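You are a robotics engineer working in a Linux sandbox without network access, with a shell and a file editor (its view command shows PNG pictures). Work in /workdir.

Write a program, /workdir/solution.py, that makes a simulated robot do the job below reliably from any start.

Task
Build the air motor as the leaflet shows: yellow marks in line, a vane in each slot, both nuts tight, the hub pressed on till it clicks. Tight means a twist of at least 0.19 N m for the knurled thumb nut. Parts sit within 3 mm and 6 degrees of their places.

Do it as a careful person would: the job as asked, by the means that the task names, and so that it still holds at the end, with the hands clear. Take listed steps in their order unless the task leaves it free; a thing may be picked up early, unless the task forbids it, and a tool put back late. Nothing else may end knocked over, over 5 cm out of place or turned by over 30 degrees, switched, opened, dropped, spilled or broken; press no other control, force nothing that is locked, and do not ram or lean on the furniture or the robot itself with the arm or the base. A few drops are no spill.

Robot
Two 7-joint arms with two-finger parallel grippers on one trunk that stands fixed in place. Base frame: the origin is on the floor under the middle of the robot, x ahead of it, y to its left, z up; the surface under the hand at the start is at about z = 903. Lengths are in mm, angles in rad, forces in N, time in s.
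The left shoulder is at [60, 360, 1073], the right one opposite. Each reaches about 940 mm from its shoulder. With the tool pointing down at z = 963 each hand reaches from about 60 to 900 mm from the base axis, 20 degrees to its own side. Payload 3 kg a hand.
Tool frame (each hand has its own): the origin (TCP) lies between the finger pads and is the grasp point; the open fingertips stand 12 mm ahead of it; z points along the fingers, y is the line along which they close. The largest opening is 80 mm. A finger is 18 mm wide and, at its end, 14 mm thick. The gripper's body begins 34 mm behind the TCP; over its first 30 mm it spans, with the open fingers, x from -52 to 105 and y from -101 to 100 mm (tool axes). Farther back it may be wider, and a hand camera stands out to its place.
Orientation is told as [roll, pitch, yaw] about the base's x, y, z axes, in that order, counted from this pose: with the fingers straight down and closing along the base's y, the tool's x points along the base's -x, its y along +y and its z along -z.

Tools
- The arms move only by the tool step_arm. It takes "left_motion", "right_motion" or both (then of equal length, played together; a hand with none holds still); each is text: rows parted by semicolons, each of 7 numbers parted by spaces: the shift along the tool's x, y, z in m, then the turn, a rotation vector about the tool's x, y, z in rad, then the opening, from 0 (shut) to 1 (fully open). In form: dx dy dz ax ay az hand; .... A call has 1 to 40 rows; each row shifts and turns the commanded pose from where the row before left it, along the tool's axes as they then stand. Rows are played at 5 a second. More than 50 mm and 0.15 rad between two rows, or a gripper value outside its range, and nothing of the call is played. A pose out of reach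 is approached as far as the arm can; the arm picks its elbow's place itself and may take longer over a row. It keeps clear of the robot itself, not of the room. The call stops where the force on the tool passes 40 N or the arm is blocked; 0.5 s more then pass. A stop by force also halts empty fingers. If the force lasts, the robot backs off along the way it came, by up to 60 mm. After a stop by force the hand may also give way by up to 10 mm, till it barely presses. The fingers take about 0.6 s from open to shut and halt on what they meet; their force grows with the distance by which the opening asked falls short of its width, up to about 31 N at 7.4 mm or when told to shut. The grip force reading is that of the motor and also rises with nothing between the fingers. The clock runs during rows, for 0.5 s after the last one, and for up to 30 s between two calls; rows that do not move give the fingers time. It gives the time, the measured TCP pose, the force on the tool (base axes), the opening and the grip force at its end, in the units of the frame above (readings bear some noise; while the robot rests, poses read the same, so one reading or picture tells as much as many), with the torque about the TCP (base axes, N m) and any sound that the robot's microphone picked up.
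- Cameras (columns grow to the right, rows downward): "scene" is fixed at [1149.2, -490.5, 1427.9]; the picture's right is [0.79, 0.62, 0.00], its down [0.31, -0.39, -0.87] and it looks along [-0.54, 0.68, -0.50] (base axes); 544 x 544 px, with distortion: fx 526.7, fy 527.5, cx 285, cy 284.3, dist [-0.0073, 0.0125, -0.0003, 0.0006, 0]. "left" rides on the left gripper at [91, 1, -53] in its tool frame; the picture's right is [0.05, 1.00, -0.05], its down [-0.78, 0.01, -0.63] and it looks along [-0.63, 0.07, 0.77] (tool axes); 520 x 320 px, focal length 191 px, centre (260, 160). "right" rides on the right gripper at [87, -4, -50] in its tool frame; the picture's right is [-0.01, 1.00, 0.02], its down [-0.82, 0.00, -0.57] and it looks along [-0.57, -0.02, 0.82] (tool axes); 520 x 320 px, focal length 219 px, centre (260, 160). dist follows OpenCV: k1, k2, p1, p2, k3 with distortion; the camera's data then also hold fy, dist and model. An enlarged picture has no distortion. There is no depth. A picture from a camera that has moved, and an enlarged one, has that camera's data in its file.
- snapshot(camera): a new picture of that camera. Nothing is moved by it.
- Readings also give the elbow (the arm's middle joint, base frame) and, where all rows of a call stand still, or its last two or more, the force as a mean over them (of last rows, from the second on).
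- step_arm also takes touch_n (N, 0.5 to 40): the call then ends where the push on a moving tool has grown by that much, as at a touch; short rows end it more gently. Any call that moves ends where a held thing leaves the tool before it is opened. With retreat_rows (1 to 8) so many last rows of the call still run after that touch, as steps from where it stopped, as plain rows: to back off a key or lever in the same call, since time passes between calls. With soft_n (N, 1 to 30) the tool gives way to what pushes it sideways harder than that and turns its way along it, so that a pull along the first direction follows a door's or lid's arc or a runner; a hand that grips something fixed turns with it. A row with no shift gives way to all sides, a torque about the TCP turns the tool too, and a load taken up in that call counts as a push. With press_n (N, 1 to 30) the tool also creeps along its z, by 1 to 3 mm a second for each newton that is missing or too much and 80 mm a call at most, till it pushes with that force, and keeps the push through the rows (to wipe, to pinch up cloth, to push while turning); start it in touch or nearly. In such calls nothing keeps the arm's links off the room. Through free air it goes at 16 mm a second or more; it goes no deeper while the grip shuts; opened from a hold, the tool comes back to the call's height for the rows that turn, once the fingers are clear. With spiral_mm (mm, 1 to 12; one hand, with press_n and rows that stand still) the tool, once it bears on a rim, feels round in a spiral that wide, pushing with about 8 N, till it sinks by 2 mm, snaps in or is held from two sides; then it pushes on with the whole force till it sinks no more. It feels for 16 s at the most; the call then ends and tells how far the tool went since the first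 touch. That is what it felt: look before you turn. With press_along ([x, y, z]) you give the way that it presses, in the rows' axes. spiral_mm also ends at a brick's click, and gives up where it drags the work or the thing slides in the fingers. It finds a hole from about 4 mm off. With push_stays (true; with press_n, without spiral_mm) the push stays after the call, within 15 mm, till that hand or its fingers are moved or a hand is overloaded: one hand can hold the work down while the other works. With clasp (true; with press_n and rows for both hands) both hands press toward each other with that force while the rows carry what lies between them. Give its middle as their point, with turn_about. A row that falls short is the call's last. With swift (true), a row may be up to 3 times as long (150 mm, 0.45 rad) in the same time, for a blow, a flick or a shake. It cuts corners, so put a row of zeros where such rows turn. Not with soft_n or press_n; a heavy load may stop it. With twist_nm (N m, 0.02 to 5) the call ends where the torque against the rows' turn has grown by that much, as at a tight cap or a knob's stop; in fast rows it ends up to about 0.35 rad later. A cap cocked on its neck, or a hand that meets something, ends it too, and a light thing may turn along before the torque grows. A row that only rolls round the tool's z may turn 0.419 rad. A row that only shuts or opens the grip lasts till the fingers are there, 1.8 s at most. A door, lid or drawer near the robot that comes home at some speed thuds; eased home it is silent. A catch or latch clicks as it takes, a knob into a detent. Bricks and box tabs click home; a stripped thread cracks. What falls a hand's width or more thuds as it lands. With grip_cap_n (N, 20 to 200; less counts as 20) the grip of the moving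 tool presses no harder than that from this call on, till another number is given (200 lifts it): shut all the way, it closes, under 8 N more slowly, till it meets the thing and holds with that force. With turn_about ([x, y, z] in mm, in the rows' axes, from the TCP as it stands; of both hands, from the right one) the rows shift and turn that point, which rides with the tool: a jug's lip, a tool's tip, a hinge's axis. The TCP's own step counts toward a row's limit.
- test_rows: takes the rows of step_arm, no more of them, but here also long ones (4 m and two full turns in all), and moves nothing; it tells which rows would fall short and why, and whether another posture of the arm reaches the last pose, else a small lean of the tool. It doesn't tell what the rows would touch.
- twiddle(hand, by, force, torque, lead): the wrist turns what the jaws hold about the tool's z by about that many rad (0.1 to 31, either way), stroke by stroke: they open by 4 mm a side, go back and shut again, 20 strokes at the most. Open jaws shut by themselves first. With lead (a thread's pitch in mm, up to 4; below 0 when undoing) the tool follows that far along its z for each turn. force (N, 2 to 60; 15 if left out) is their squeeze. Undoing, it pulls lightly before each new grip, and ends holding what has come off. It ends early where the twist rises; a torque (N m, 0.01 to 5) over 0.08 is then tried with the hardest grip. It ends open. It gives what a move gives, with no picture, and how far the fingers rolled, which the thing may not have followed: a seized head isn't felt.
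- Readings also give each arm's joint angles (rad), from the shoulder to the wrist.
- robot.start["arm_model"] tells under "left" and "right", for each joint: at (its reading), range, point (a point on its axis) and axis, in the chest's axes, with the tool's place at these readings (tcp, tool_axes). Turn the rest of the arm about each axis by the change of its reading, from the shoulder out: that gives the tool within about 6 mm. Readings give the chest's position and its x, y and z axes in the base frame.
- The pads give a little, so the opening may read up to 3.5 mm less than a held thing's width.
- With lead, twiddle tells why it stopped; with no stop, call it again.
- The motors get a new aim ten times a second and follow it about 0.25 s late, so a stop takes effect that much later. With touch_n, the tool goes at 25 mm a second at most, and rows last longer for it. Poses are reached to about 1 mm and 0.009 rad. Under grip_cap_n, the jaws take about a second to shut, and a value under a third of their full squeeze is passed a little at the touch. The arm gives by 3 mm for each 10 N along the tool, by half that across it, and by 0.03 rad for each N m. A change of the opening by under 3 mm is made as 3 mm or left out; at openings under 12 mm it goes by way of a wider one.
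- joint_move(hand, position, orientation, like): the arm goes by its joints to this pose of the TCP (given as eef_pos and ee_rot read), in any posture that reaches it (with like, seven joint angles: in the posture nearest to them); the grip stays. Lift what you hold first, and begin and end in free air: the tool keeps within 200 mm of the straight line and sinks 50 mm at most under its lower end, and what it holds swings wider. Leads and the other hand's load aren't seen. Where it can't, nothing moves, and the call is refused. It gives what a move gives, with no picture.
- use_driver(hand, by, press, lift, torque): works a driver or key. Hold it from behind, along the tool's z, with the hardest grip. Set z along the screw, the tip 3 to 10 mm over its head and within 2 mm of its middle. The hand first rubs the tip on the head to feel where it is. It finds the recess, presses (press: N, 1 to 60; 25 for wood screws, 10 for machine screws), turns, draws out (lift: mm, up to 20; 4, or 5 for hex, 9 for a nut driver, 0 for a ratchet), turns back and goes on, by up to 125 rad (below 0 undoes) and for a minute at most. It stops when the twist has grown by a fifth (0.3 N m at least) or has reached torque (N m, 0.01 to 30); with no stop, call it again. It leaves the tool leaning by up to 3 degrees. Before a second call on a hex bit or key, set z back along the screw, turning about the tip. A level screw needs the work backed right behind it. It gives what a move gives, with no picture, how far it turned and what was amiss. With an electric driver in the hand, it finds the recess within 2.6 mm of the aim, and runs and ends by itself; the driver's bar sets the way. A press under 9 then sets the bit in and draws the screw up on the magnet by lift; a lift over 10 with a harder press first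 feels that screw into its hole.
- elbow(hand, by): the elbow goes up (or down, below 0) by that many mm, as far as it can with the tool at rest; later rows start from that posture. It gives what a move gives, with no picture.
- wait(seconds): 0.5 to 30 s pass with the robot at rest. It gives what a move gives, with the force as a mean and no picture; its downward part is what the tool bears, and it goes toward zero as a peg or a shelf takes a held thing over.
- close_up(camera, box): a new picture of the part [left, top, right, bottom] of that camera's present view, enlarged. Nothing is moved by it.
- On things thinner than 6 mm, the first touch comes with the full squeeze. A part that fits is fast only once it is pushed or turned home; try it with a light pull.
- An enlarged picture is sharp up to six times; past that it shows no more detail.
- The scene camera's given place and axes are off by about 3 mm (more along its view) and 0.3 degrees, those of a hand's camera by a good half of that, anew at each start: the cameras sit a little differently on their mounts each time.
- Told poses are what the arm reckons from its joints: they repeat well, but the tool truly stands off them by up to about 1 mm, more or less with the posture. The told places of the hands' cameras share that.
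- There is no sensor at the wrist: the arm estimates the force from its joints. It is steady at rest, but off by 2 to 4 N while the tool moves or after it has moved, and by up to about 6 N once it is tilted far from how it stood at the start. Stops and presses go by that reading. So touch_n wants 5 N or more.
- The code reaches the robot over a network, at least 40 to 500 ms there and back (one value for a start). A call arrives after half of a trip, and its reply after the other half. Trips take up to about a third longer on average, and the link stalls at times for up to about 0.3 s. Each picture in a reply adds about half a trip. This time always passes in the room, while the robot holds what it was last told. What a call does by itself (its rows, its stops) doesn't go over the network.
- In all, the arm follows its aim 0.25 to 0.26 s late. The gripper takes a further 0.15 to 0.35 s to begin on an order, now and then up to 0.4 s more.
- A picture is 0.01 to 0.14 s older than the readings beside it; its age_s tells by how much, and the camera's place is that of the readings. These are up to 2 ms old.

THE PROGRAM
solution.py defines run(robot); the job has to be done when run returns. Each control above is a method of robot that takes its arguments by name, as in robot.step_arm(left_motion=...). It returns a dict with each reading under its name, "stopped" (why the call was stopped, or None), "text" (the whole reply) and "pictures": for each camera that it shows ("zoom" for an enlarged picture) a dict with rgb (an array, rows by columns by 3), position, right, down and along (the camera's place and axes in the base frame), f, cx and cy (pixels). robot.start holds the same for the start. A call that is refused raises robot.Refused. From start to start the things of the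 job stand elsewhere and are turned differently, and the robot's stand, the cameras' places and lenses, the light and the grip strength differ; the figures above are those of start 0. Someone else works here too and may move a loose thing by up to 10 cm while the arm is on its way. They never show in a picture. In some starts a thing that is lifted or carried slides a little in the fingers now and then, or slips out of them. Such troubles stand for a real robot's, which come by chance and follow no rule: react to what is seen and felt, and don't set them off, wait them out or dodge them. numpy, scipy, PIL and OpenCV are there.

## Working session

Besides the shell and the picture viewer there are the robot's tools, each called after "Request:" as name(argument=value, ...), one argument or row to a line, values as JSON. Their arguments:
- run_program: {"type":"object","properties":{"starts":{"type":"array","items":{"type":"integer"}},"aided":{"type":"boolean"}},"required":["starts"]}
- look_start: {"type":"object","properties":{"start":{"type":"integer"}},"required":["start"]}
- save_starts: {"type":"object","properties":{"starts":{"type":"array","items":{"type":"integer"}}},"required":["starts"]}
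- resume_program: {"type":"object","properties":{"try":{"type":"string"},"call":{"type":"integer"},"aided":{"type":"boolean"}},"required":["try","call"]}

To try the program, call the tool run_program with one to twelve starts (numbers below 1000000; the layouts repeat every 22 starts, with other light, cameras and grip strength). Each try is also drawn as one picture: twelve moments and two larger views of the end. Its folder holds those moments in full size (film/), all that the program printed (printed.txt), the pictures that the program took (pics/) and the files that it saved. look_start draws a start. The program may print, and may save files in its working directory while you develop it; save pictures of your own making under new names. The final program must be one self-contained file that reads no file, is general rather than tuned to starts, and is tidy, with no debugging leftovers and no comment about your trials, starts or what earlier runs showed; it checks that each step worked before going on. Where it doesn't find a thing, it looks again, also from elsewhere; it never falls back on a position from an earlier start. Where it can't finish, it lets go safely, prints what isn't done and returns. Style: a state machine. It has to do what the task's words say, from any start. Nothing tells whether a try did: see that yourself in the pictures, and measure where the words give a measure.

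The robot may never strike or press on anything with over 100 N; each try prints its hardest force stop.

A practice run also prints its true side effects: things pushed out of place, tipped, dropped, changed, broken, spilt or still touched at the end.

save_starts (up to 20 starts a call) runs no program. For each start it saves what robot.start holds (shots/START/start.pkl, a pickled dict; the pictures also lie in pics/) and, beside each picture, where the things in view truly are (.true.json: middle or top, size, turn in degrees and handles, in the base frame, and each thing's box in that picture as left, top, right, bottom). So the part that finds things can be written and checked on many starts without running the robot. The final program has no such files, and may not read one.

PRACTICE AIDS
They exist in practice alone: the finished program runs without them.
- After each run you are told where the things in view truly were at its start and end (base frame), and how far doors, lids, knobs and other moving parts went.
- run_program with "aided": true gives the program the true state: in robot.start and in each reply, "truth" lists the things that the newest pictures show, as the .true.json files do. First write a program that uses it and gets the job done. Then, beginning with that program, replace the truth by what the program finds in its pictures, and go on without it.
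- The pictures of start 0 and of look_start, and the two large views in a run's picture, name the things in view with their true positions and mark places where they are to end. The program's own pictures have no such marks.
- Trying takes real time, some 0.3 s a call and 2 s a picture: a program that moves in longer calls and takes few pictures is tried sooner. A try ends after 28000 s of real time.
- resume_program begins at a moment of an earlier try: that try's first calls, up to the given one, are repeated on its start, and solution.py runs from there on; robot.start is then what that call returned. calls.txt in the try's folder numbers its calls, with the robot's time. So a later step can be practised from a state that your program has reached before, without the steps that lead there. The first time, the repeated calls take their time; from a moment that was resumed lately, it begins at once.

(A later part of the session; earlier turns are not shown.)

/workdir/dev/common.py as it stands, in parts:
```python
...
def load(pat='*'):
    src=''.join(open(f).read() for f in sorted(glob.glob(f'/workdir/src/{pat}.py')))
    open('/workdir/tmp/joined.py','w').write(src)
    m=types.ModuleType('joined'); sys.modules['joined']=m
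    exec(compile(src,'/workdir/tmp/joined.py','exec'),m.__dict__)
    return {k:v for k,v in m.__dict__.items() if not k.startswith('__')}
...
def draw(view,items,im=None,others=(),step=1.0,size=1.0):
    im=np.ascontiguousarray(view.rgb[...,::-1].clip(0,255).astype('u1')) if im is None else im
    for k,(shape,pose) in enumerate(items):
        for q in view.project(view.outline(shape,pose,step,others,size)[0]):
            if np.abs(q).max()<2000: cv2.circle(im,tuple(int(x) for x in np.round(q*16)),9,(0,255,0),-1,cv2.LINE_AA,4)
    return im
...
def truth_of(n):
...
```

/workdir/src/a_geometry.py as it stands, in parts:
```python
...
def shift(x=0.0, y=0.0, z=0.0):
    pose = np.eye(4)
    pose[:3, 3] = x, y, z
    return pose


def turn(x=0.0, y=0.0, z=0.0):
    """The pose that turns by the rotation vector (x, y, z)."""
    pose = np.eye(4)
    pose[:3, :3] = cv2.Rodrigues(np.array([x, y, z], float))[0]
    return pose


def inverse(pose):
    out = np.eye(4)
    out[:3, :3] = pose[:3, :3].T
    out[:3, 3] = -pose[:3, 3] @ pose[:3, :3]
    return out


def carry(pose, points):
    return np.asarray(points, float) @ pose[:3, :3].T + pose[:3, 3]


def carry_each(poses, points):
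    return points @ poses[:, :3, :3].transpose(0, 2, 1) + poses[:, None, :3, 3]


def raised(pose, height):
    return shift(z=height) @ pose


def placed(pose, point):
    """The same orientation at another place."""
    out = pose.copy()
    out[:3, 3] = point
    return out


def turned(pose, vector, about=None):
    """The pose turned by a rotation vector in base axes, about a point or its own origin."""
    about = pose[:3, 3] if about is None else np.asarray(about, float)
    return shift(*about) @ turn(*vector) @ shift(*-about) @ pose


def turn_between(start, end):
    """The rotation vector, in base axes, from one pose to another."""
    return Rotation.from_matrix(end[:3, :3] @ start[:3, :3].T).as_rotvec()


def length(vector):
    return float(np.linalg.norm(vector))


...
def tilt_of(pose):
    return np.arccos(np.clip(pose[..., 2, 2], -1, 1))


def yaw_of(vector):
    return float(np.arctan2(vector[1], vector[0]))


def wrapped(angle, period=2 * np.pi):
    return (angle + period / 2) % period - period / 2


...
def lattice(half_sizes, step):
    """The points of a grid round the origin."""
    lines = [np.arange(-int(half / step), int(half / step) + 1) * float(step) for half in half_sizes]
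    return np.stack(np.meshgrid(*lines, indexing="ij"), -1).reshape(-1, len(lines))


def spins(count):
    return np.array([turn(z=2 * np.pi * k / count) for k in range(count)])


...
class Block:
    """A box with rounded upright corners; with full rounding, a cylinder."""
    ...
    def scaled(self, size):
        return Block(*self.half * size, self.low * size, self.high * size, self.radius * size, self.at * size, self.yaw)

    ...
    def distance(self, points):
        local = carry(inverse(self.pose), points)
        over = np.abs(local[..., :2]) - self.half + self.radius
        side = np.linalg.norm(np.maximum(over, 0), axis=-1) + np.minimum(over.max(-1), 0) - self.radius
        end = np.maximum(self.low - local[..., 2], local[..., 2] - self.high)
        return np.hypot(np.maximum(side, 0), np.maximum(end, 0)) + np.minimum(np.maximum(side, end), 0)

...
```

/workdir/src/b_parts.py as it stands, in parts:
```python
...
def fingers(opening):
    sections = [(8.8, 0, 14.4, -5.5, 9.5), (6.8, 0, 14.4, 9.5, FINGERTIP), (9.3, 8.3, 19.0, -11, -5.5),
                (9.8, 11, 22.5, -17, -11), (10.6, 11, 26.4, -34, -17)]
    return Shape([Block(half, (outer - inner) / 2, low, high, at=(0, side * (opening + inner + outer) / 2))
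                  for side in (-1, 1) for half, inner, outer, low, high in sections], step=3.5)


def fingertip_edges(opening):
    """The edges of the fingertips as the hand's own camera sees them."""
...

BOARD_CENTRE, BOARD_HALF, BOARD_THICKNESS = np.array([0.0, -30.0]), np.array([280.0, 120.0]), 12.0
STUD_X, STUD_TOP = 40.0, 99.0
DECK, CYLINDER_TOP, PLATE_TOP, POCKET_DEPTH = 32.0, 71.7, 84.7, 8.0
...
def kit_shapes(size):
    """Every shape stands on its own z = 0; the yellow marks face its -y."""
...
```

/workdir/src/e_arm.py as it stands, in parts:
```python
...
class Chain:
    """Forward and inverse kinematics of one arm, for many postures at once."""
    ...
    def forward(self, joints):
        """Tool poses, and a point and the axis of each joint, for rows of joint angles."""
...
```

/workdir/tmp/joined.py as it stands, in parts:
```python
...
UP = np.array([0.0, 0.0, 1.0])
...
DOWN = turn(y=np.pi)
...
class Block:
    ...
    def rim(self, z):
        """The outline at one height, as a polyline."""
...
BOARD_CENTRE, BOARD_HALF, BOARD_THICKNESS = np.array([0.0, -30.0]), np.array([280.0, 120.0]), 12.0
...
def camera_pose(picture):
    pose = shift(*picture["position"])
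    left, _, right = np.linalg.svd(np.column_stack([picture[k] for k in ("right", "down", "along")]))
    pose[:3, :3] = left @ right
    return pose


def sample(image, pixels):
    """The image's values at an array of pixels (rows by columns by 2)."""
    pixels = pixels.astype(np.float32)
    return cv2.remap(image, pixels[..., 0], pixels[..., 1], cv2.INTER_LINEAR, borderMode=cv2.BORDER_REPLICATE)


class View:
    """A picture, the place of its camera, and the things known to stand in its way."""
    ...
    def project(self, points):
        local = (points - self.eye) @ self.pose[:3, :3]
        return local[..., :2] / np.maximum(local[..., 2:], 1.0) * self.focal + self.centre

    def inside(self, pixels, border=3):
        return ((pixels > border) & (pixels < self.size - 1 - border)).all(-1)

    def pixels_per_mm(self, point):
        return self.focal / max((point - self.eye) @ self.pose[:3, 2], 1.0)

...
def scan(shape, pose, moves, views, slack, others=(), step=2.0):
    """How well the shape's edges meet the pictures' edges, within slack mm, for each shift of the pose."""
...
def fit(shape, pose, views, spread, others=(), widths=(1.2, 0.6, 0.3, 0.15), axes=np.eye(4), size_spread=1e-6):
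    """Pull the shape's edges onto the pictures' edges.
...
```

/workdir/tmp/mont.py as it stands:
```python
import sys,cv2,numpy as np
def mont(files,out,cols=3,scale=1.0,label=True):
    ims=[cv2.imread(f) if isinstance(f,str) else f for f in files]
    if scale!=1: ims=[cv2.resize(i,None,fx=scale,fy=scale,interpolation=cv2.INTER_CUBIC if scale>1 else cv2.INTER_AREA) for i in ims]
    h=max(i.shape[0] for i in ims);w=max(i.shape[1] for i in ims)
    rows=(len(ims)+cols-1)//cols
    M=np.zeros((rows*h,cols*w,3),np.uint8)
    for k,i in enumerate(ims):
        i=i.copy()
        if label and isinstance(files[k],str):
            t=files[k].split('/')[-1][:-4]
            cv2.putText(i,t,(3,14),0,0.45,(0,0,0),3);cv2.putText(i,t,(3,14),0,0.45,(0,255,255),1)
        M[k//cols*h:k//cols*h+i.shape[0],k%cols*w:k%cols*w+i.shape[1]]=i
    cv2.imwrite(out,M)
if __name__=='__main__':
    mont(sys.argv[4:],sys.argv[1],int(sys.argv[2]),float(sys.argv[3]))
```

```bash
cd /workdir && cat > src/d_bench.py <<'E'


# ---------------------------------------------------------------- what is known of the bench


@dataclass(eq=False)
class Thing:
    kind: str
    shape: Shape
    pose: np.ndarray

    @property
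    def middle(self):
        return carry(self.pose, self.shape.middle)

    @property
    def skin(self):
        return carry(self.pose, self.shape.skin)


class Bench:
    """The motor as far as it is built, the loose parts, and points on whatever else stands about."""

    def __init__(self, base_pose, size):
        self.size, self.shapes = size, kit_shapes(size)
        self.base = Thing("base", self.shapes["base"], base_pose)
        self.built, self.loose, self.clutter = [self.base], [], np.zeros((0, 3))

    @property
    def board_top(self):
        return self.base.pose[2, 3]

    @property
    def table_top(self):
        return self.board_top - BOARD_THICKNESS * self.size

    def at(self, x=0.0, y=0.0, z=0.0):
        """The pose at a nominal place in the frame of the motor's base."""
        return self.base.pose @ shift(x * self.size, y * self.size, z * self.size)

    def beyond_board(self, points):
        """How far outside the board's outline each point is; below zero, inside."""
        local = carry(inverse(self.at(*BOARD_CENTRE)), points)[..., :2]
        return (np.abs(local) - BOARD_HALF * self.size).max(-1)

    def floor(self, points):
        return np.where(self.beyond_board(points) < 0, self.board_top, self.table_top)

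    def fitted(self, kind):
        return [thing for thing in self.built if thing.kind == kind]

    def others(self, *without):
        return [(thing.shape, thing.pose) for thing in self.built + self.loose if thing not in without]

    def move_motor(self, base_pose):
        change = base_pose @ inverse(self.base.pose)
        for thing in self.built:
            thing.pose = change @ thing.pose


class Relief:
    """A map of the heights round a place, each raised to the highest within a margin."""

    def __init__(self, bench, centre, half, margin, without=None):
        reach = 2 if margin < 3 else 4
        self.cell, self.corner = margin / reach, centre[:2] - half
        self.count = int(2 * half / self.cell) + 1
        heights = np.full((self.count, self.count), bench.table_top, np.float32)
        board = Block(*BOARD_HALF, -1, 0, at=BOARD_CENTRE).scaled(bench.size)
        blocks = [(board, bench.base.pose)] + [(b, pose) for shape, pose in bench.others(without) for b in shape.blocks]
        hulls = [carry(pose, np.vstack([block.rim(block.low), block.rim(block.high)])) for block, pose in blocks]
        for hull in sorted(hulls, key=lambda points: points[:, 2].max()):
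            outline = np.rint((hull[:, :2] - self.corner)[:, ::-1] / self.cell).astype(np.int32)
            cv2.fillConvexPoly(heights, cv2.convexHull(outline), float(hull[:, 2].max()))
        near = bench.clutter[(np.abs(bench.clutter - centre)[:, :2] < half).all(1)]
        np.maximum.at(heights, self.cells(near), near[:, 2])
        disc = np.linalg.norm(lattice((reach, reach), 1), axis=1) < reach + 0.3
        self.heights = cv2.dilate(heights, disc.reshape(2 * reach + 1, -1).astype(np.uint8))

    def cells(self, points):
        cells = np.clip(((points[..., :2] - self.corner) / self.cell + 0.5).astype(int), 0, self.count - 1)
        return cells[..., 0], cells[..., 1]

    def headroom(self, points):
        """The least height above the map, for each set of points."""
        return (points[..., 2] - self.heights[self.cells(points)]).min(-1)
E
cat >> src/e_arm.py <<'E'

    def strain(self, joints):
        """A cost that grows as the arm nears the end of its reach or of a joint's range."""
        room = np.minimum(joints - self.low, self.high - joints)
        return np.maximum(0.3 - room, 0).sum(1)


class Setback(Exception):
    """A step did not work."""


class Arm:
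    """One arm with its gripper and its camera."""

    def __init__(self, robot, name):
        self.robot, self.name, self.reading = robot, name, robot.start
        chest = shift(*robot.start["chest position"])
        chest[:3, :3] = np.array(robot.start["chest axes"]).T
        self.chain = Chain(robot.start["arm_model"][name], chest)
        self.side = np.sign(self.chain.shoulder[1])
        self.opening = WIDEST
        picture = robot.start["pictures"][name]
        self.mount, self.mount_error = inverse(self.pose) @ camera_pose(picture), np.eye(4)
        self.focal, self.frame = picture["f"], np.array(picture["rgb"].shape[1::-1], float)

    def read(self, name):
        return np.array(self.reading[f"{self.name}_{name}"], float)

    @property
    def pose(self):
        roll, pitch, yaw = self.read("ee_rot")
        return shift(*self.read("eef_pos")) @ turn(z=yaw) @ turn(y=pitch) @ turn(x=roll) @ DOWN

    @property
    def joints(self):
        return self.read("joint angles")

    @property
    def width(self):
        return float(self.read("gripper_width"))

    def heard(self, sound):
        return any(sound in line for line in self.reading["text"].lower().splitlines() if "sound" in line)

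    def play(self, rows, **options):
        """Play rows of shifts (mm) and turns; tell whether they ran to their end."""
        lines = [" ".join(f"{v:.6f}" for v in (*np.divide(row[:3], 1000), *row[3:], self.opening / WIDEST)) for row in rows]
        for first in range(0, len(lines), 40):
            self.reading = self.robot.step_arm(**{f"{self.name}_motion": ";".join(lines[first:first + 40])}, **options)
            if self.reading["stopped"]:
                return False
        return True

    def move(self, *goals, pace=30.0, swing=0.14, **options):
        """Go through the poses, by at most pace mm and swing rad a row."""
        rows, pose = [], self.pose
        for goal in goals:
            way, twist = (goal - pose)[:3, 3], turn_between(pose, goal)
            count = int(max(length(way) / pace, length(twist) / swing)) + 1
            for _ in range(count):
                rows.append(np.r_[way @ pose[:3, :3], twist @ pose[:3, :3]] / count)
            pose = goal
        return self.play(rows, **options)

    def go(self, *goals, **options):
        if not self.move(*goals, **options):
            raise Setback(f"the {self.name} arm was stopped: {self.reading['stopped']}")

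    def ease_down(self, goal):
        """Come down onto a pose in shorter and shorter moves, each of which corrects the one before."""
        for height in (4.0, 1.8, 0.0):
            if height == 0 or self.pose[2, 3] > goal[2, 3] + height + 1:
                self.go(raised(goal, height), pace=1 + height)

    def set_opening(self, opening):
        rows = 3 + int(abs(opening - self.width) / 25)
        self.opening = float(np.clip(opening, 0, WIDEST))
        self.play(np.zeros((rows, 6)))

    def view_of(self, picture):
        tool = self.pose
        camera = tool @ self.mount_error @ inverse(tool) @ camera_pose(picture)
        return View(picture, camera, [(fingers(round(self.width)), tool)])

    def wide_view(self):
        return self.view_of(self.robot.snapshot(camera=self.name)["pictures"][self.name])

    def close_view(self, point, span):
        """An enlarged picture that takes in span mm round a point."""
        local = carry(inverse(self.pose @ self.mount), point)
        gain = self.focal / max(local[2], 1.0)
        half = self.frame / 2 * np.clip(span * gain / self.frame[1], 1 / 6, 1)
        middle = np.clip(self.frame / 2 + local[:2] * gain, half, self.frame - half)
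        box = [float(v) for v in (*(middle - half), *(middle + half))]
        return self.view_of(self.robot.close_up(camera=self.name, box=box)["pictures"]["zoom"])

    def calibrate(self):
        """Find where the camera truly sits, from how it sees the open fingertips."""
        tool, tips = self.pose, fingertip_edges(WIDEST)
        view = self.close_view(carry(tool, [5, 0, 0]), 74)
        view.screens = []
        moves = lattice((4.1, 4.1, 4.1), 0.8)
        guess = shift(*moves[scan(tips, tool, moves, [view], 0.6, step=1.0).argmax()]) @ tool
        found = fit(tips, guess, [view], (2, 2, 2, 0.002, 0.002, 0.002), widths=(0.8, 0.4, 0.2, 0.15))
        if found.support > 0.3:
            self.mount_error = inverse(found.pose) @ tool @ self.mount_error
E
cat > src/f_plan.py <<'E'


# ---------------------------------------------------------------- planning

# Ways to take each part: the turn that brings the closing line onto y, the width between the pads,
# the points at which the pads may meet the part and their depths on the pad, the better ones first, and a cost.
HOLDS = {
    "bearing": [(turn(), 27.8, [(0, 0, 5.9)], (9.2, 10.0), 0)],
    "rotor": [(turn(), 12.0, [(0, 0, 63), (0, 0, 69)], (3.0,), 0)],
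    "cylinder": [(turn(z=half) @ side, width, [(x, 0, 0) + point for x in (0, 18, -18, 36, -36)], (6.5, 8.5), cost)
                 for half in (0, np.pi)
                 for side, width, point, cost in ((turn(), 56.0, 35.7 * UP, 0), (turn(), 56.0, 4 * UP, 2),
                                                  (turn(x=np.pi / 2), 39.7, np.array([0, 23, 20]), 2),
                                                  (turn(x=np.pi / 2), 39.7, np.array([0, -23, 20]), 2))],
    "vane": [(turn(), 3.9, [(3.5, 0, 35), (-3.5, 0, 35)], (7.0, 9.0), 0),
             (turn(z=np.pi / 2), 12.3, [(0, 0, 32)], (7.0, 10.5), 2)],
    "plate": [(turn(), 56.0, [(x, 0, 7.5) for x in (0, 18, -18, 36, -36)], (6.0, 8.5), 0)],
    "nut": [(turn(), 23.2, [(0, 0, 10.5)], (4.0, 6.5, 8.5), 0)],
    "hub": [(turn(), 21.9, [(0, 0, 17)], (4.0, 6.5, 8.5), 0)],
}
ROUND = ("bearing", "rotor", "nut", "hub")
LEANS = np.radians(np.arange(-180, 180, 7.5))
ROLLS = np.radians([0, 4, -4, 8, -8, 12, -12, 16, -16])
STEEPEST_LEAN, STEEPEST_ROLL = np.radians(76), np.radians(25)


@dataclass
class Grip:
    """The tool's pose in the part's frame."""
    pose: np.ndarray
    width: float
    depth: float
    cost: float

    @property
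    def opening(self):
        return min(round(1.1 * self.width) + 11, WIDEST)

    @property
    def release(self):
        return max(round(self.width) + 7, 13)


@dataclass
class Goals:
    """Poses in which a part may be let go, their costs, and the height from which it is lowered to them."""
    poses: np.ndarray
    costs: np.ndarray
    rise: float


@dataclass
class Reach:
    """One way for an arm to take up a pose."""
    cost: float
    index: int = 0
    pose: np.ndarray = None
    joints: np.ndarray = None


@dataclass
class Plan:
    cost: float
    arm: Arm
    grip: Grip
    pick: Reach
    goals: Goals


@lru_cache(maxsize=None)
def grips_of(kind, shape, size):
    grips = []
    for side, width, points, depths, cost in HOLDS[kind]:
        for (i, point), (k, depth), lean in itertools.product(enumerate(points), enumerate(depths), LEANS):
            pose = shift(*np.array(point) * size) @ side @ turn(y=lean) @ DOWN @ shift(z=-depth)
            skin = carry(inverse(pose), shape.skin)
            behind = skin[skin[:, 2] < -30]
            if not len(behind) or all(block.distance(behind).min() > 3 for block in PALM.blocks):
                grips.append(Grip(pose, width * size, depth, cost + 0.15 * ((i + 1) // 2) + 0.2 * k))
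    return grips


def likenesses(kind, pose):
    """The poses that a hand cannot tell from this one."""
    if kind in ROUND and np.sin(tilt_of(pose)) > 0.1:
        pose = pose @ turn(z=yaw_of(pose[2, :3]))
    poses = pose @ spins(24 if kind in ROUND else 1 if kind == "cylinder" else 2)
    return poses


def slant_cost(poses):
    lean = np.pi - tilt_of(poses)
    fair = (lean < STEEPEST_LEAN) & (np.abs(poses[..., 2, 1]) < np.sin(STEEPEST_ROLL))
    return np.where(fair, 0.5 * lean + 2 * lean ** 2, np.inf)


class Site:
    """Rates poses of the tool near one place by their clearance and by how easily an arm reaches them."""

    def __init__(self, bench, centre, without=None):
        def reliefs(half, *levels):
            return [(Relief(bench, centre, half, side, without), above, cost) for side, above, cost in levels]

        self.for_fingers = reliefs(130, (0.9, 0.0, np.inf), (2.0, 0.0, 0.6), (4.5, 0.0, 0.3))
        self.for_palm = reliefs(260, (6.0, 2.5, np.inf), (9.0, 5.0, 0.4), (16.0, 10.0, 0.15))
        self.for_wrist = reliefs(400, (16.0, 8.0, np.inf), (35.0, 20.0, 0.3))
        self.for_forearm = Relief(bench, centre, 600, 70.0, without)

    def crowding(self, poses, opening):
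        costs = slant_cost(poses)
        for shape, levels in ((fingers(opening), self.for_fingers), (PALM, self.for_palm), (WRIST, self.for_wrist)):
            free = np.isfinite(costs)
            points = carry_each(poses[free], shape.skin)
            for relief, above, cost in levels:
                costs[free] += np.where(relief.headroom(points) < above, cost, 0)
        return costs

    def best_reach(self, arm, poses, costs, rise):
        """The cheapest of the poses that the arm reaches, there and also rise mm higher."""
        wrists = poses[:, :3, 3] - 210 * poses[:, :3, 2]
        costs = np.where(np.linalg.norm(wrists - arm.chain.shoulder, axis=1) < 815, costs, np.inf)
        chosen = np.flatnonzero(np.isfinite(costs))
        if not len(chosen):
            return Reach(np.inf)
        joints, reached = arm.chain.postures(np.vstack([raised(poses[chosen], rise), poses[chosen]]))
        points = arm.chain.forward(joints)[1]
        forearm = points[:, 5:6] + np.linspace(0, 0.6, 5)[:, None] * (points[:, 3:4] - points[:, 5:6])
        reached &= self.for_forearm.headroom(forearm) > 70
        effort = arm.chain.strain(joints) + 0.02 * np.abs(joints - arm.joints).sum(1)
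        costs = costs[chosen] + np.where(reached, effort, np.inf).reshape(2, -1).max(0)
        best = costs.argmin()
        return Reach(costs[best], chosen[best], poses[chosen[best]], joints[best])


def plan_move(bench, arms, thing, goals):
    """The best arm and grip to take a thing to one of the goals, or None."""
    grips = grips_of(thing.kind, thing.shape, bench.size)
    holds = np.array([grip.pose for grip in grips])[:, None]
    picks, places = likenesses(thing.kind, thing.pose) @ holds, goals.poses @ holds
    bounds = [grip.cost for grip in grips] + slant_cost(picks).min(1) + (slant_cost(places) + goals.costs).min(1)
    here, there = Site(bench, thing.middle, thing), Site(bench, goals.poses[0, :3, 3], thing)
    best, limit = None, np.inf
    for index in np.argsort(bounds):
        if bounds[index] >= limit:
            break
        grip = grips[index]
        place_costs = there.crowding(places[index], grip.release) + goals.costs
        rolls = np.array([shift(z=grip.depth) @ turn(x=roll) @ shift(z=-grip.depth) for roll in ROLLS])
        tools, pick_costs = (picks[index][:, None] @ rolls).reshape(-1, 4, 4), None
        for arm in arms:
            place = there.best_reach(arm, places[index], place_costs, goals.rise)
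            if np.isinf(place.cost):
                continue
            if pick_costs is None:
                pick_costs = here.crowding(tools, grip.opening) + np.resize(4 * np.abs(ROLLS), len(tools))
            pick = here.best_reach(arm, tools, pick_costs, 30)
            cost = grip.cost + pick.cost + place.cost
            if cost < (best.cost if best else np.inf):
                best, limit = Plan(cost, arm, grip, pick, goals), min(cost, bounds[index] + 0.7)
    return best


def travel(bench, arm, goal, joints, load=None):
    """Take the tool to a pose, along the sweep of the joints but high enough to clear everything."""
    count = int(max(np.abs(joints - arm.joints).max() / 0.12, length((goal - arm.pose)[:3, 3]) / 28)) + 2
    shares = np.linspace(0, 1, count)
    postures = arm.joints + shares[:, None] * (joints - arm.joints)
    path = arm.chain.forward(postures)[0]
    slips = np.array([np.r_[(true - told)[:3, 3], turn_between(told, true)]
                      for told, true in ((path[0], arm.pose), (path[-1], goal))])
    slips = np.c_[1 - shares, shares] @ slips
    path = np.array([shift(*slip[:3]) @ turned(pose, slip[3:]) for pose, slip in zip(path, slips)])
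    bulk = np.vstack([fingers(round(arm.width)).skin[::3], PALM.skin, WRIST.skin])
    if load:
        bulk = np.vstack([bulk, carry(inverse(arm.pose), load.skin)])
    relief = Relief(bench, path[count // 2, :3, 3], 900, 20.0, load)
    heights = path[:, 2, 3] + np.maximum(14 - relief.headroom(carry_each(path, bulk)), 0)
    heights = np.max([heights, np.r_[heights[1:], 0], np.r_[0, heights[:-1]]], axis=0)
    path[:, 2, 3] = np.minimum(np.maximum.accumulate(heights), np.maximum.accumulate(heights[::-1])[::-1])
    arm.go(*path, goal)
    if length((goal - arm.pose)[:3, 3]) > 8 or length(turn_between(arm.pose, goal)) > 0.05:
        raise Setback(f"the {arm.name} arm fell short")


def plan_look(bench, arms, point, offset):
    """An arm and a reach that bring a point to a given place in the tool's frame."""
    turns = np.vstack([spins(24) @ DOWN @ turn(y=pitch) for pitch in np.radians([0, 15, -15, 30, -30, 45, -45])])
    poses = shift(*point) @ turns @ shift(*-np.array(offset))
    site = Site(bench, point)
    costs = site.crowding(raised(poses, -15), WIDEST)
    arm, reach = min(((arm, site.best_reach(arm, poses, costs, 0)) for arm in arms), key=lambda way: way[1].cost)
    if np.isinf(reach.cost):
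        raise Setback("no camera can be brought near enough")
    return arm, reach
E
cat > dev/plantest.py <<'E'
from common import *
globals().update(load('[a-f]_*'))
import json
print(json.dumps(truth_of(0)['things'][0]))
print([t for t in truth_of(5)['things'] if t['kind'] in('cylinder','hub','nut')])
E
cd dev && python3 plantest.py
```

```text
{"name": "ball bearing", "centre": [606.0, 150.0, 924.0], "size": [26.0, 26.0, 7.0], "yaw": -91.0, "tilt": 0, "foot_top_z": [921.0, 928.0], "box": [186, 152, 200, 164], "kind": "bearing"}
[{'name': 'red motor cylinder', 'centre': [901.0, -58.0, 925.0], 'size': [99.0, 53.0, 38.0], 'yaw': -81.0, 'tilt': 19, 'foot_top_z': [898.0, 951.0], 'box': [199, 259, 246, 284], 'kind': 'cylinder'}, {'name': 'knurled thumb nut', 'centre': [595.0, -485.0, 917.0], 'size': [22.0, 22.0, 15.0], 'yaw': -149.0, 'tilt': 0, 'foot_top_z': [910.0, 925.0], 'kind': 'nut'}, {'name': 'knurled thumb nut', 'centre': [710.0, -563.0, 908.0], 'size': [22.0, 22.0, 15.0], 'yaw': -153.0, 'tilt': 48, 'foot_top_z': [893.0, 923.0], 'kind': 'nut'}, {'name': 'orange drive hub', 'centre': [576.0, -308.0, 909.0], 'size': [21.0, 21.0, 29.0], 'yaw': 176.0, 'tilt': 90, 'foot_top_z': [896.0, 921.0], 'box': [62, 130, 87, 144], 'kind': 'hub'}]
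```

```bash
cd /workdir && cat > src/g_find.py <<'E'


# ---------------------------------------------------------------- finding things

# Colours against the grey board: ranges of log(red / green), log(green / blue) and log(brightness).
PAINTS = {
    "cylinder": ((0.55, 3.0), (-0.6, 0.45), (-1.0, 2.0)),
    "plate": ((-0.15, 0.22), (-0.17, 0.2), (0.1, 2.0)),
    "rotor": ((-0.2, 0.25), (-0.2, 0.35), (0.06, 2.0)),
    "hub": ((0.35, 1.4), (0.25, 2.0), (0.1, 2.0)),
    "bearing": ((-0.2, 0.25), (-0.2, 0.3), (0.12, 2.0)),
    "vane": ((0.25, 1.0), (0.05, 1.0), (-0.7, 0.8)),
    "nut": ((0.0, 0.45), (0.13, 1.3), (-0.6, 2.0)),
    "mark": ((0.0, 0.5), (0.55, 4.0), (-0.5, 2.0)),
}
# How each part can lie: turns about its x and y in degrees, and how far a peg or rests may hold it above the floor.
RESTS = {
    "cylinder": [(0, 0, 0), (0, 180, 0), (90, 0, 0), (-90, 0, 0), (0, 90, 0), (0, -90, 0)],
    "plate": [(0, 0, 6), (0, 0, 1), (0, 180, 1), (0, 90, 0)],
    "rotor": [(0, 0, 0), (0, 90, 0), (0, 28, 0)],
    "hub": [(0, 90, 0), (0, 0, 0), (0, 180, 0)],
    "bearing": [(0, 0, 7), (0, 0, 0)],
    "vane": [(0, 0, 0), (90, 0, 0), (0, 90, 0)],
    "nut": [(0, 0, 0), (0, 48, 0), (0, 90, 0), (0, 180, 0)],
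}


def paint_map(view, bench, kind):
    """Where a view has the colour of a kind of part."""
    spots = carry(bench.at(*BOARD_CENTRE), lattice((*BOARD_HALF * bench.size, 0), 8))
    pixels = view.project(spots)
    pixels = pixels[view.inside(pixels)]
    grey = np.median(sample(view.rgb, pixels[None])[0], axis=0) if len(pixels) > 60 else 0.8 * np.median(view.rgb)
    logs = np.log((view.rgb + 3) / (grey + 3))
    tints = logs[..., 0] - logs[..., 1], logs[..., 1] - logs[..., 2], logs.max(2)
    return np.all([(low < tint) & (tint < high) for tint, (low, high) in zip(tints, PAINTS[kind])], axis=0).astype(np.float32)


def mean_over_views(views, images, points):
    """The mean, over the views that show each point, of an image that goes with each view."""
    total, count = np.zeros(len(points)), np.zeros(len(points))
    for view, image in zip(views, images):
        pixels = view.project(points)
        shown = view.inside(pixels)
        total[shown] += image[tuple(np.rint(pixels[shown]).astype(int).T[::-1])]
        count += shown
    return total / np.maximum(count, 1)


def views_of(views, point, count):
    """The views that show a point best: large, and not at their border."""
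    def merit(view):
        pixel, scale = view.project(point), view.pixels_per_mm(point)
        return scale * min(np.minimum(pixel, view.size - pixel).min() / scale, 30)

    return sorted((view for view in views if merit(view) > 0), key=merit)[::-1][:count]


def resting(shape, attitude, point):
    """The pose with the shape's middle over a point and its lowest part at that point's height."""
    pose = placed(attitude, point - attitude[:3, :3] @ shape.middle)
    return raised(pose, point[2] - carry(pose, shape.skin)[:, 2].min())


def peaks(points, scores, apart, count):
    """The indices of the best points that lie some way apart."""
    chosen, scores = [], scores.copy()
    while len(chosen) < count and len(scores) and scores.max() > 0:
        chosen.append(scores.argmax())
        scores[np.linalg.norm(points - points[chosen[-1]], axis=1) < apart] = 0
    return chosen


def hunt(shape, pose, views, moves, twists, slack, others=()):
    """The pose, among shifts and turns of the given one, whose edges meet the pictures' best."""
    poses = [turned(pose, twist, carry(pose, shape.middle)) for twist in twists]
    scores = np.array([scan(shape, trial, moves, views, slack, others) for trial in poses])
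    which, move = np.unravel_index(scores.argmax(), scores.shape)
    return shift(*moves[move]) @ poses[which]


def find_base(views):
    """The best fit of the motor's base: a light deck with a yellow mark on a dark foot."""
    shape = kit_shapes(1.0)["base"]
    middle = np.mean([view.eye for view in views], axis=0) * [1, 1, 0] + [250, 0, TABLE_HEIGHT + BOARD_THICKNESS]
    spots = middle + lattice((300, 600, 0), 4)
    lights = [np.log(view.rgb.mean(2) + 3) for view in views]
    yellows = [cv2.dilate(np.log((view.rgb[..., :2].min(2) + 20) / (view.rgb[..., 2] + 20)), np.ones((7, 7))) for view in views]
    deck = [(x, y, DECK) for x in (-28, 28) for y in (-14, 14)]
    foot = [(x, y, 16) for x in (-70, 70) for y in (-30, 30)] + [(x, -40, 16) for x in (-30, 30)]
    guesses = []
    for attitude in spins(60):
        near = spots[mean_over_views(views, yellows, spots + carry(attitude, (0, -38, 16))) > 0.25]
        light, dark = ([mean_over_views(views, lights, near + p) for p in carry(attitude, probes)] for probes in (deck, foot))
        contrast = np.min(light, axis=0) - np.max(dark, axis=0)
        guesses += [(contrast[k], placed(attitude, near[k])) for k in peaks(near, contrast, 40, 2)]
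    fits = []
    for _, guess in sorted(guesses, key=lambda entry: -entry[0])[:8]:
        guess = hunt(shape, guess, views, lattice((12, 12, 16), 4), lattice((0, 0, 0.16), 0.05), 3.0)
        fits.append(fit(shape, guess, views, (8, 8, 8, 0, 0, 0.1), widths=(4, 2.5, 1.5, 1), size_spread=0.05))
    return max(fits, key=lambda found: found.support, default=None)


def guess_poses(bench, kind, views, paints, area, count):
    """Rough poses of a kind of part, for each way in which it can lie."""
    shape = bench.shapes[kind]
    slack = 1.2 + shape.reach / 40
    spots = area(1.3 * slack)
    edge = bench.beyond_board(spots)
    spots = np.vstack([spots[near] * [1, 1, 0] + level * UP
                       for near, level in ((edge < 10, bench.board_top), (edge > -5, bench.table_top))])
    windows = [(int(1.6 * shape.reach * view.pixels_per_mm(spots.mean(0))) + 1,) * 2 for view in views]
    tinted = [cv2.blur(paint, window) for paint, window in zip(paints, windows)]
    marked = [cv2.blur(cv2.dilate(paint, None) * (view.tensor[..., 0] + view.tensor[..., 2] > 3), window) * window[0]
              for view, paint, window in zip(views, paints, windows)]
    guesses = []
    for about_x, about_y, prop in RESTS[kind]:
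        attitude = turn(*np.radians([about_x, about_y]))
        lift = carry(resting(shape, attitude, prop * bench.size * UP), shape.middle)
        middles = spots + lift
        middles = middles[(mean_over_views(views, tinted, middles) > (0.3 if shape.reach > 50 else 0.06))
                          & (mean_over_views(views, marked, middles) > 2.0)]
        for other in bench.built + bench.loose:
            local = carry(inverse(other.pose), middles)
            middles = middles[other.shape.blocks[0].distance(local) > min(shape.blocks[0].half)]
        upright = about_x == 0 and about_y % 180 == 0
        turns = spins(1 if upright and kind in ("bearing", "nut") else 48 if shape.reach > 35 else 24)
        turns = turns[:len(turns) // 2] if kind == "vane" or upright and kind in ("plate", "rotor") else turns
        poses = turns @ attitude @ shift(*-shape.middle)
        scores = np.zeros((len(middles), len(poses)))
        patches = np.floor(middles[:, :2] / 110) @ [1, 1000]
        for patch in np.unique(patches):
            inside = patches == patch
            centre = middles[inside].mean(0)
            best = views_of(views, centre, 2)
            for k, pose in enumerate(poses):
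                scores[inside, k] = scan(shape, shift(*centre) @ pose, middles[inside] - centre, best, slack,
                                         step=2.0 if shape.reach < 35 else 5.0)
        guesses += [(scores[k].max(), shift(*middles[k]) @ poses[scores[k].argmax()])
                    for k in peaks(middles, scores.max(1), 8, 2 * count + 2)]
    return [pose for _, pose in sorted(guesses, key=lambda entry: -entry[0])[:3 * count + 5]]


def find_parts(bench, kind, views, area, count):
    """Candidates for a kind of part within an area, each with a merit from 0 to 1, the best first."""
    shape, others = bench.shapes[kind], bench.others()
    paints = [paint_map(view, bench, kind) for view in views]
    found = []
    for guess in guess_poses(bench, kind, views, paints, area, count):
        best = views_of(views, carry(guess, shape.middle), 4)
        result = fit(shape, guess, best, (3, 3, 3, 0.1, 0.1, 0.2), others, widths=(2.0, 1.2, 0.6, 0.3))
        fill = mean_over_views(views, paints, carry(result.pose, shape.middle + 0.8 * (shape.skin - shape.middle))).mean()
        found.append((result.support, fill, Thing(kind, shape, result.pose)))
    return sorted(found, key=lambda entry: -entry[0])
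E
sed -i 's/^BOARD_CENTRE, BOARD_HALF/TABLE_HEIGHT = 901.0\nBOARD_CENTRE, BOARD_HALF/' src/b_parts.py
cat > dev/findtest.py <<'E'
from common import *
globals().update(load('[a-g]_*'))
for n in map(int,sys.argv[1:]):
    L=pickle.load(open(f'/workdir/runs/008_start{n}/log.pkl','rb')); T=truth_of(n)
    err={}
    def tool(e):
        P=shift(*e['pose'][0]);P[:3,:3]=e['pose'][1]; return P
    for e in L:
        if e['tag']=='fingers':
            v=View(e['pic'],camera_pose(e['pic'])); t=tool(e); tips=fingertip_edges(80); moves=lattice((4.1,)*3,.8)
            g=shift(*moves[scan(tips,t,moves,[v],.6,step=1.).argmax()])@t
            f=fit(tips,g,[v],(2,2,2,.002,.002,.002),widths=(.8,.4,.2,.15)); err[e['hand']]=inverse(f.pose)@t; print('cal',f.support,err[e['hand']][:3,3])
    V={k:[View(e['pic'],tool(e)@err[e['hand']]@inverse(tool(e))@camera_pose(e['pic']),[(fingers(80),tool(e))]) for e in L if e['tag']==k] for k in('home','wide','tile')}
    t=time.time(); f=find_base(V['home']); print('base',f.support,f.pose[:3,3]-T['base'],f.size-T['s'],wrapped(yaw_of(f.pose[:3,0])-T['yaw']),time.time()-t)
    b=Bench(f.pose,f.size)
    f=fit(b.base.shape,f.pose,views_of(V['tile'],b.base.middle,6),(4,4,4,0,0,.05),widths=(2,1,.5,.3),size_spread=.03)
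    b=Bench(f.pose,f.size*b.size);print('base',f.support,f.pose[:3,3]-T['base'],b.size-T['s'])
    area=lambda step:carry(b.at(0,-5),lattice((360,230,0),step))
    for kind,count in dict(cylinder=1,plate=1,rotor=1,hub=1,bearing=2,vane=4,nut=2).items():
        t=time.time(); F=find_parts(b,kind,V['tile'],area,count); tr=[x for x in T['things'] if x['kind']==kind]
        print(kind,f'{time.time()-t:.1f}s',[x['tilt'] for x in tr],' | '.join(f"{s:.2f} {fl:.2f} d{min([length(th.middle-x['centre']) for x in tr]+[999]):.0f} t{np.degrees(tilt_of(th.pose)):.0f}" for s,fl,th in F[:count+4]))
        k=0
        for s,fl,th in F:
            if k<count and all(length(th.middle-o.middle)>12 for o in b.loose): b.loose.append(th);k+=1
    mont([draw(v,b.others(),step=2.) for v in V['tile'][:9]],f'/workdir/tmp/a.png',3,1.)
E
cd dev && python3 findtest.py 5 13 16 14
```

```text
cal 0.820971983941569 [-1.14 -1.95 -1.56]
cal 0.776827852816061 [-1.71 -0.91 -0.39]
base 0.6463699081006327 [-1.02  0.63  3.33] -0.005941845163154991 0.0013032326754807144 4.631257772445679
base 0.7928398214615825 [0.47 0.02 0.5 ] 0.002585485977781521
cylinder 5.1s [19] 0.84 0.79 d2 t161 | 0.82 0.79 d2 t161 | 0.80 0.79 d2 t19 | 0.80 0.79 d2 t19 | 0.63 0.81 d3 t95
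plate 9.7s [6] 0.83 0.91 d1 t6 | 0.83 0.91 d1 t6 | 0.80 0.91 d1 t174 | 0.66 1.00 d559 t96 | 0.49 0.79 d563 t172
rotor 27.0s [0] 0.63 0.70 d0 t0 | 0.46 1.00 d511 t97 | 0.46 0.68 d505 t84 | 0.33 0.95 d503 t19 | 0.30 1.00 d499 t18
hub 3.4s [90] 0.53 0.22 d127 t87 | 0.48 0.09 d120 t87 | 0.42 0.12 d311 t84 | 0.31 0.07 d87 t84 | 0.26 0.04 d72 t172
bearing 2.7s [0, 0] 0.90 0.25 d1 t3 | 0.89 0.25 d1 t3 | 0.87 0.28 d1 t4 | 0.86 0.25 d2 t3 | 0.53 0.64 d75 t15 | 0.52 0.64 d75 t15
vane 6.9s [0, 0, 0, 0] 0.88 0.00 d25 t2 | 0.84 0.00 d25 t4 | 0.80 0.00 d273 t87 | 0.73 0.00 d24 t3 | 0.71 0.35 d286 t83 | 0.65 0.00 d26 t10 | 0.62 0.29 d219 t90 | 0.61 0.27 d283 t90
nut 11.7s [0, 48] 0.79 0.93 d1 t5 | 0.74 0.00 d557 t86 | 0.67 0.03 d556 t84 | 0.62 0.83 d364 t5 | 0.56 0.82 d364 t37 | 0.54 0.94 d5 t175
cal 0.7732298780586256 [-0.19 -1.24 -0.48]
cal 0.7793416779436829 [ 0.84 -1.24  1.84]
base 0.5776962499685787 [-1.43  1.36  5.17] -0.008550328361717763 0.0013784939697969456 5.631401538848877
base 0.6617639040743053 [-0.3   0.43  4.36] -0.0133519329423476
cylinder 3.2s [0] 0.70 0.73 d2 t2 | 0.68 0.73 d2 t178 | 0.48 0.73 d8 t179 | 0.43 0.73 d5 t178 | 0.36 0.41 d54 t93
plate 15.0s [0] 0.94 0.29 d218 t90 | 0.83 0.87 d3 t2 | 0.83 0.87 d3 t2 | 0.79 0.87 d3 t178 | 0.76 0.80 d429 t93
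rotor 32.1s [0] 0.72 0.67 d1 t0 | 0.72 0.67 d1 t0 | 0.46 0.69 d3 t10 | 0.43 1.00 d172 t8 | 0.41 0.00 d385 t87
hub 4.3s [90] 0.47 0.98 d4 t85 | 0.43 0.12 d192 t82 | 0.34 0.22 d295 t84 | 0.33 0.33 d373 t89 | 0.27 0.25 d147 t177
bearing 3.7s [0, 0] 0.81 0.45 d1 t3 | 0.81 0.46 d1 t3 | 0.79 0.42 d1 t4 | 0.78 0.42 d1 t4 | 0.47 0.73 d75 t14 | 0.46 0.73 d75 t14
vane 3.2s [0, 0, 0, 0] 0.68 1.00 d4 t1 | 0.62 0.98 d4 t2 | 0.60 1.00 d2 t0 | 0.59 0.95 d2 t2 | 0.58 0.00 d103 t90 | 0.58 0.02 d257 t91 | 0.58 0.05 d253 t90 | 0.55 0.03 d293 t89
nut 12.3s [0, 0] 0.69 0.76 d52 t6 | 0.68 0.91 d3 t9 | 0.67 0.77 d2 t6 | 0.64 0.76 d52 t171 | 0.64 0.78 d51 t41 | 0.58 0.78 d4 t30
cal 0.7506312751813994 [-1.61 -1.87  1.45]
cal 0.7993341174971662 [-2.13 -0.67  1.45]
base 0.533939772657914 [ 0.86 -1.4   0.38] -0.0034751074372109114 0.005690647798623161 3.9265425205230713
base 0.761439702058085 [ 0.89 -1.25  0.1 ] 0.005573908515542181
cylinder 4.3s [0] 0.94 0.72 d2 t180 | 0.91 0.73 d2 t0 | 0.60 0.73 d3 t177 | 0.56 0.71 d1 t107 | 0.45 0.55 d49 t91
plate 19.7s [7] 0.84 0.88 d1 t7 | 0.83 0.88 d1 t6 | 0.79 0.88 d1 t174 | 0.75 0.21 d178 t92 | 0.70 0.21 d227 t92
rotor 26.8s [90] 0.44 0.73 d1 t89 | 0.37 0.65 d22 t92 | 0.35 0.97 d308 t84 | 0.30 1.00 d248 t21 | 0.18 0.53 d474 t36
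hub 1.9s [90] 0.41 0.74 d1 t91 | 0.39 0.86 d6 t89 | 0.21 0.46 d24 t87 | 0.20 0.76 d4 t16 | 0.19 0.62 d5 t93
bearing 2.3s [0, 0] 0.86 0.37 d1 t3 | 0.85 0.36 d1 t3 | 0.85 0.41 d1 t3 | 0.84 0.41 d1 t3 | 0.52 0.62 d77 t14 | 0.52 0.62 d77 t14
vane 2.8s [0, 0, 0, 0] 0.71 0.00 d303 t90 | 0.69 1.00 d2 t0 | 0.66 0.00 d212 t89 | 0.66 0.12 d214 t90 | 0.65 0.00 d208 t89 | 0.65 0.09 d217 t88 | 0.64 1.00 d1 t1 | 0.63 1.00 d1 t0
nut 9.3s [0, 0] 0.72 0.95 d2 t4 | 0.63 0.79 d241 t5 | 0.58 0.80 d242 t30 | 0.55 0.94 d4 t29 | 0.51 0.95 d4 t176 | 0.51 0.76 d242 t175
cal 0.8937778930449602 [-2.55 -2.74  0.7 ]
cal 0.8341080174361495 [-2.2  -0.88  0.93]
base 0.6496241617257494 [ 1.25 -0.97 -0.18] 0.002852949904549984 -0.0054376353414120615 5.397938013076782
base 0.7697061108525384 [ 0.34 -0.97  0.23] 0.0048449418685810874
cylinder 5.4s [0] 0.93 0.71 d1 t180 | 0.87 0.71 d1 t180 | 0.86 0.71 d1 t0 | 0.86 0.71 d1 t0 | 0.44 0.61 d16 t179
plate 8.8s [0] 0.83 0.88 d1 t1 | 0.83 0.88 d1 t1 | 0.79 0.75 d563 t89 | 0.78 0.88 d2 t179 | 0.51 0.88 d8 t178
rotor 22.0s [0] 0.61 0.80 d1 t1 | 0.40 0.91 d111 t89 | 0.37 0.77 d3 t18 | 0.37 1.00 d112 t97 | 0.35 1.00 d108 t83
hub 2.8s [90] 0.51 0.97 d1 t89 | 0.37 0.16 d155 t86 | 0.36 0.28 d315 t84 | 0.36 0.11 d155 t83 | 0.32 0.19 d284 t168
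bearing 1.7s [0, 0] 0.87 0.18 d1 t4 | 0.87 0.18 d1 t3 | 0.83 0.24 d0 t2 | 0.83 0.24 d0 t2 | 0.52 0.41 d76 t15 | 0.51 0.40 d75 t16
vane 2.0s [0, 0, 0, 0] 0.88 0.00 d31 t89 | 0.87 0.00 d24 t90 | 0.86 0.00 d18 t3 | 0.86 0.00 d28 t90 | 0.85 0.00 d16 t90 | 0.85 0.00 d16 t90 | 0.82 0.04 d39 t90 | 0.82 0.05 d33 t91
nut 10.1s [90, 50] 0.70 0.00 d275 t82 | 0.66 0.98 d1 t52 | 0.64 0.81 d141 t5 | 0.57 0.97 d4 t6 | 0.53 0.90 d1 t89 | 0.51 0.78 d142 t175
```

```bash
cd /workdir && cat > tmp/v1.py <<'E'
import sys; sys.path.insert(0,'/workdir/dev')
from common import *
for r in ('005_start0','007_start11'):
    L=pickle.load(open(f'/workdir/runs/{r}/log.pkl','rb'))
    print([(i,e['tag'],e['hand'][0]) for i,e in enumerate(L)])
ims=[e['pic']['rgb'][:,70:450,::-1] for e in L][:40]
mont(ims,'/workdir/tmp/a.png',8,.55)
E
python3 tmp/v1.py
```

```text
[(0, 'fingers', 'r'), (1, 'motor base', 'r'), (2, 'motor base', 'r'), (3, 'bearing', 'r'), (4, 'bearing', 'r'), (5, 'slotted', 'r'), (6, 'slotted', 'r'), (7, 'cylinder', 'r'), (8, 'cylinder', 'r'), (9, 'vane', 'r'), (10, 'vane', 'r'), (11, 'end plate', 'r'), (12, 'end plate', 'r'), (13, 'nut', 'r'), (14, 'nut', 'r'), (15, 'hub', 'r'), (16, 'hub', 'r')]
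[(0, 'base', 'l'), (1, 'base', 'l'), (2, 'base', 'l'), (3, 'base', 'l'), (4, 'bearing', 'l'), (5, 'bearing', 'l'), (6, 'bearing', 'l'), (7, 'bearing', 'l'), (8, 'rotor', 'l'), (9, 'rotor', 'l'), (10, 'rotor', 'l'), (11, 'rotor', 'l'), (12, 'vane', 'l'), (13, 'vane', 'l'), (14, 'vane', 'l'), (15, 'vane', 'l'), (16, 'cyl', 'l'), (17, 'cyl', 'l'), (18, 'cyl', 'l'), (19, 'plate', 'r'), (20, 'plate', 'r'), (21, 'plate', 'r'), (22, 'plate', 'r'), (23, 'nut90', 'r'), (24, 'nut90', 'r'), (25, 'nut90', 'r'), (26, 'nut90', 'r'), (27, 'nut', 'r'), (28, 'nut', 'r'), (29, 'nut', 'r'), (30, 'nut', 'r'), (31, 'hub', 'r'), (32, 'hub', 'r'), (33, 'hub', 'r'), (34, 'hub', 'r')]
```

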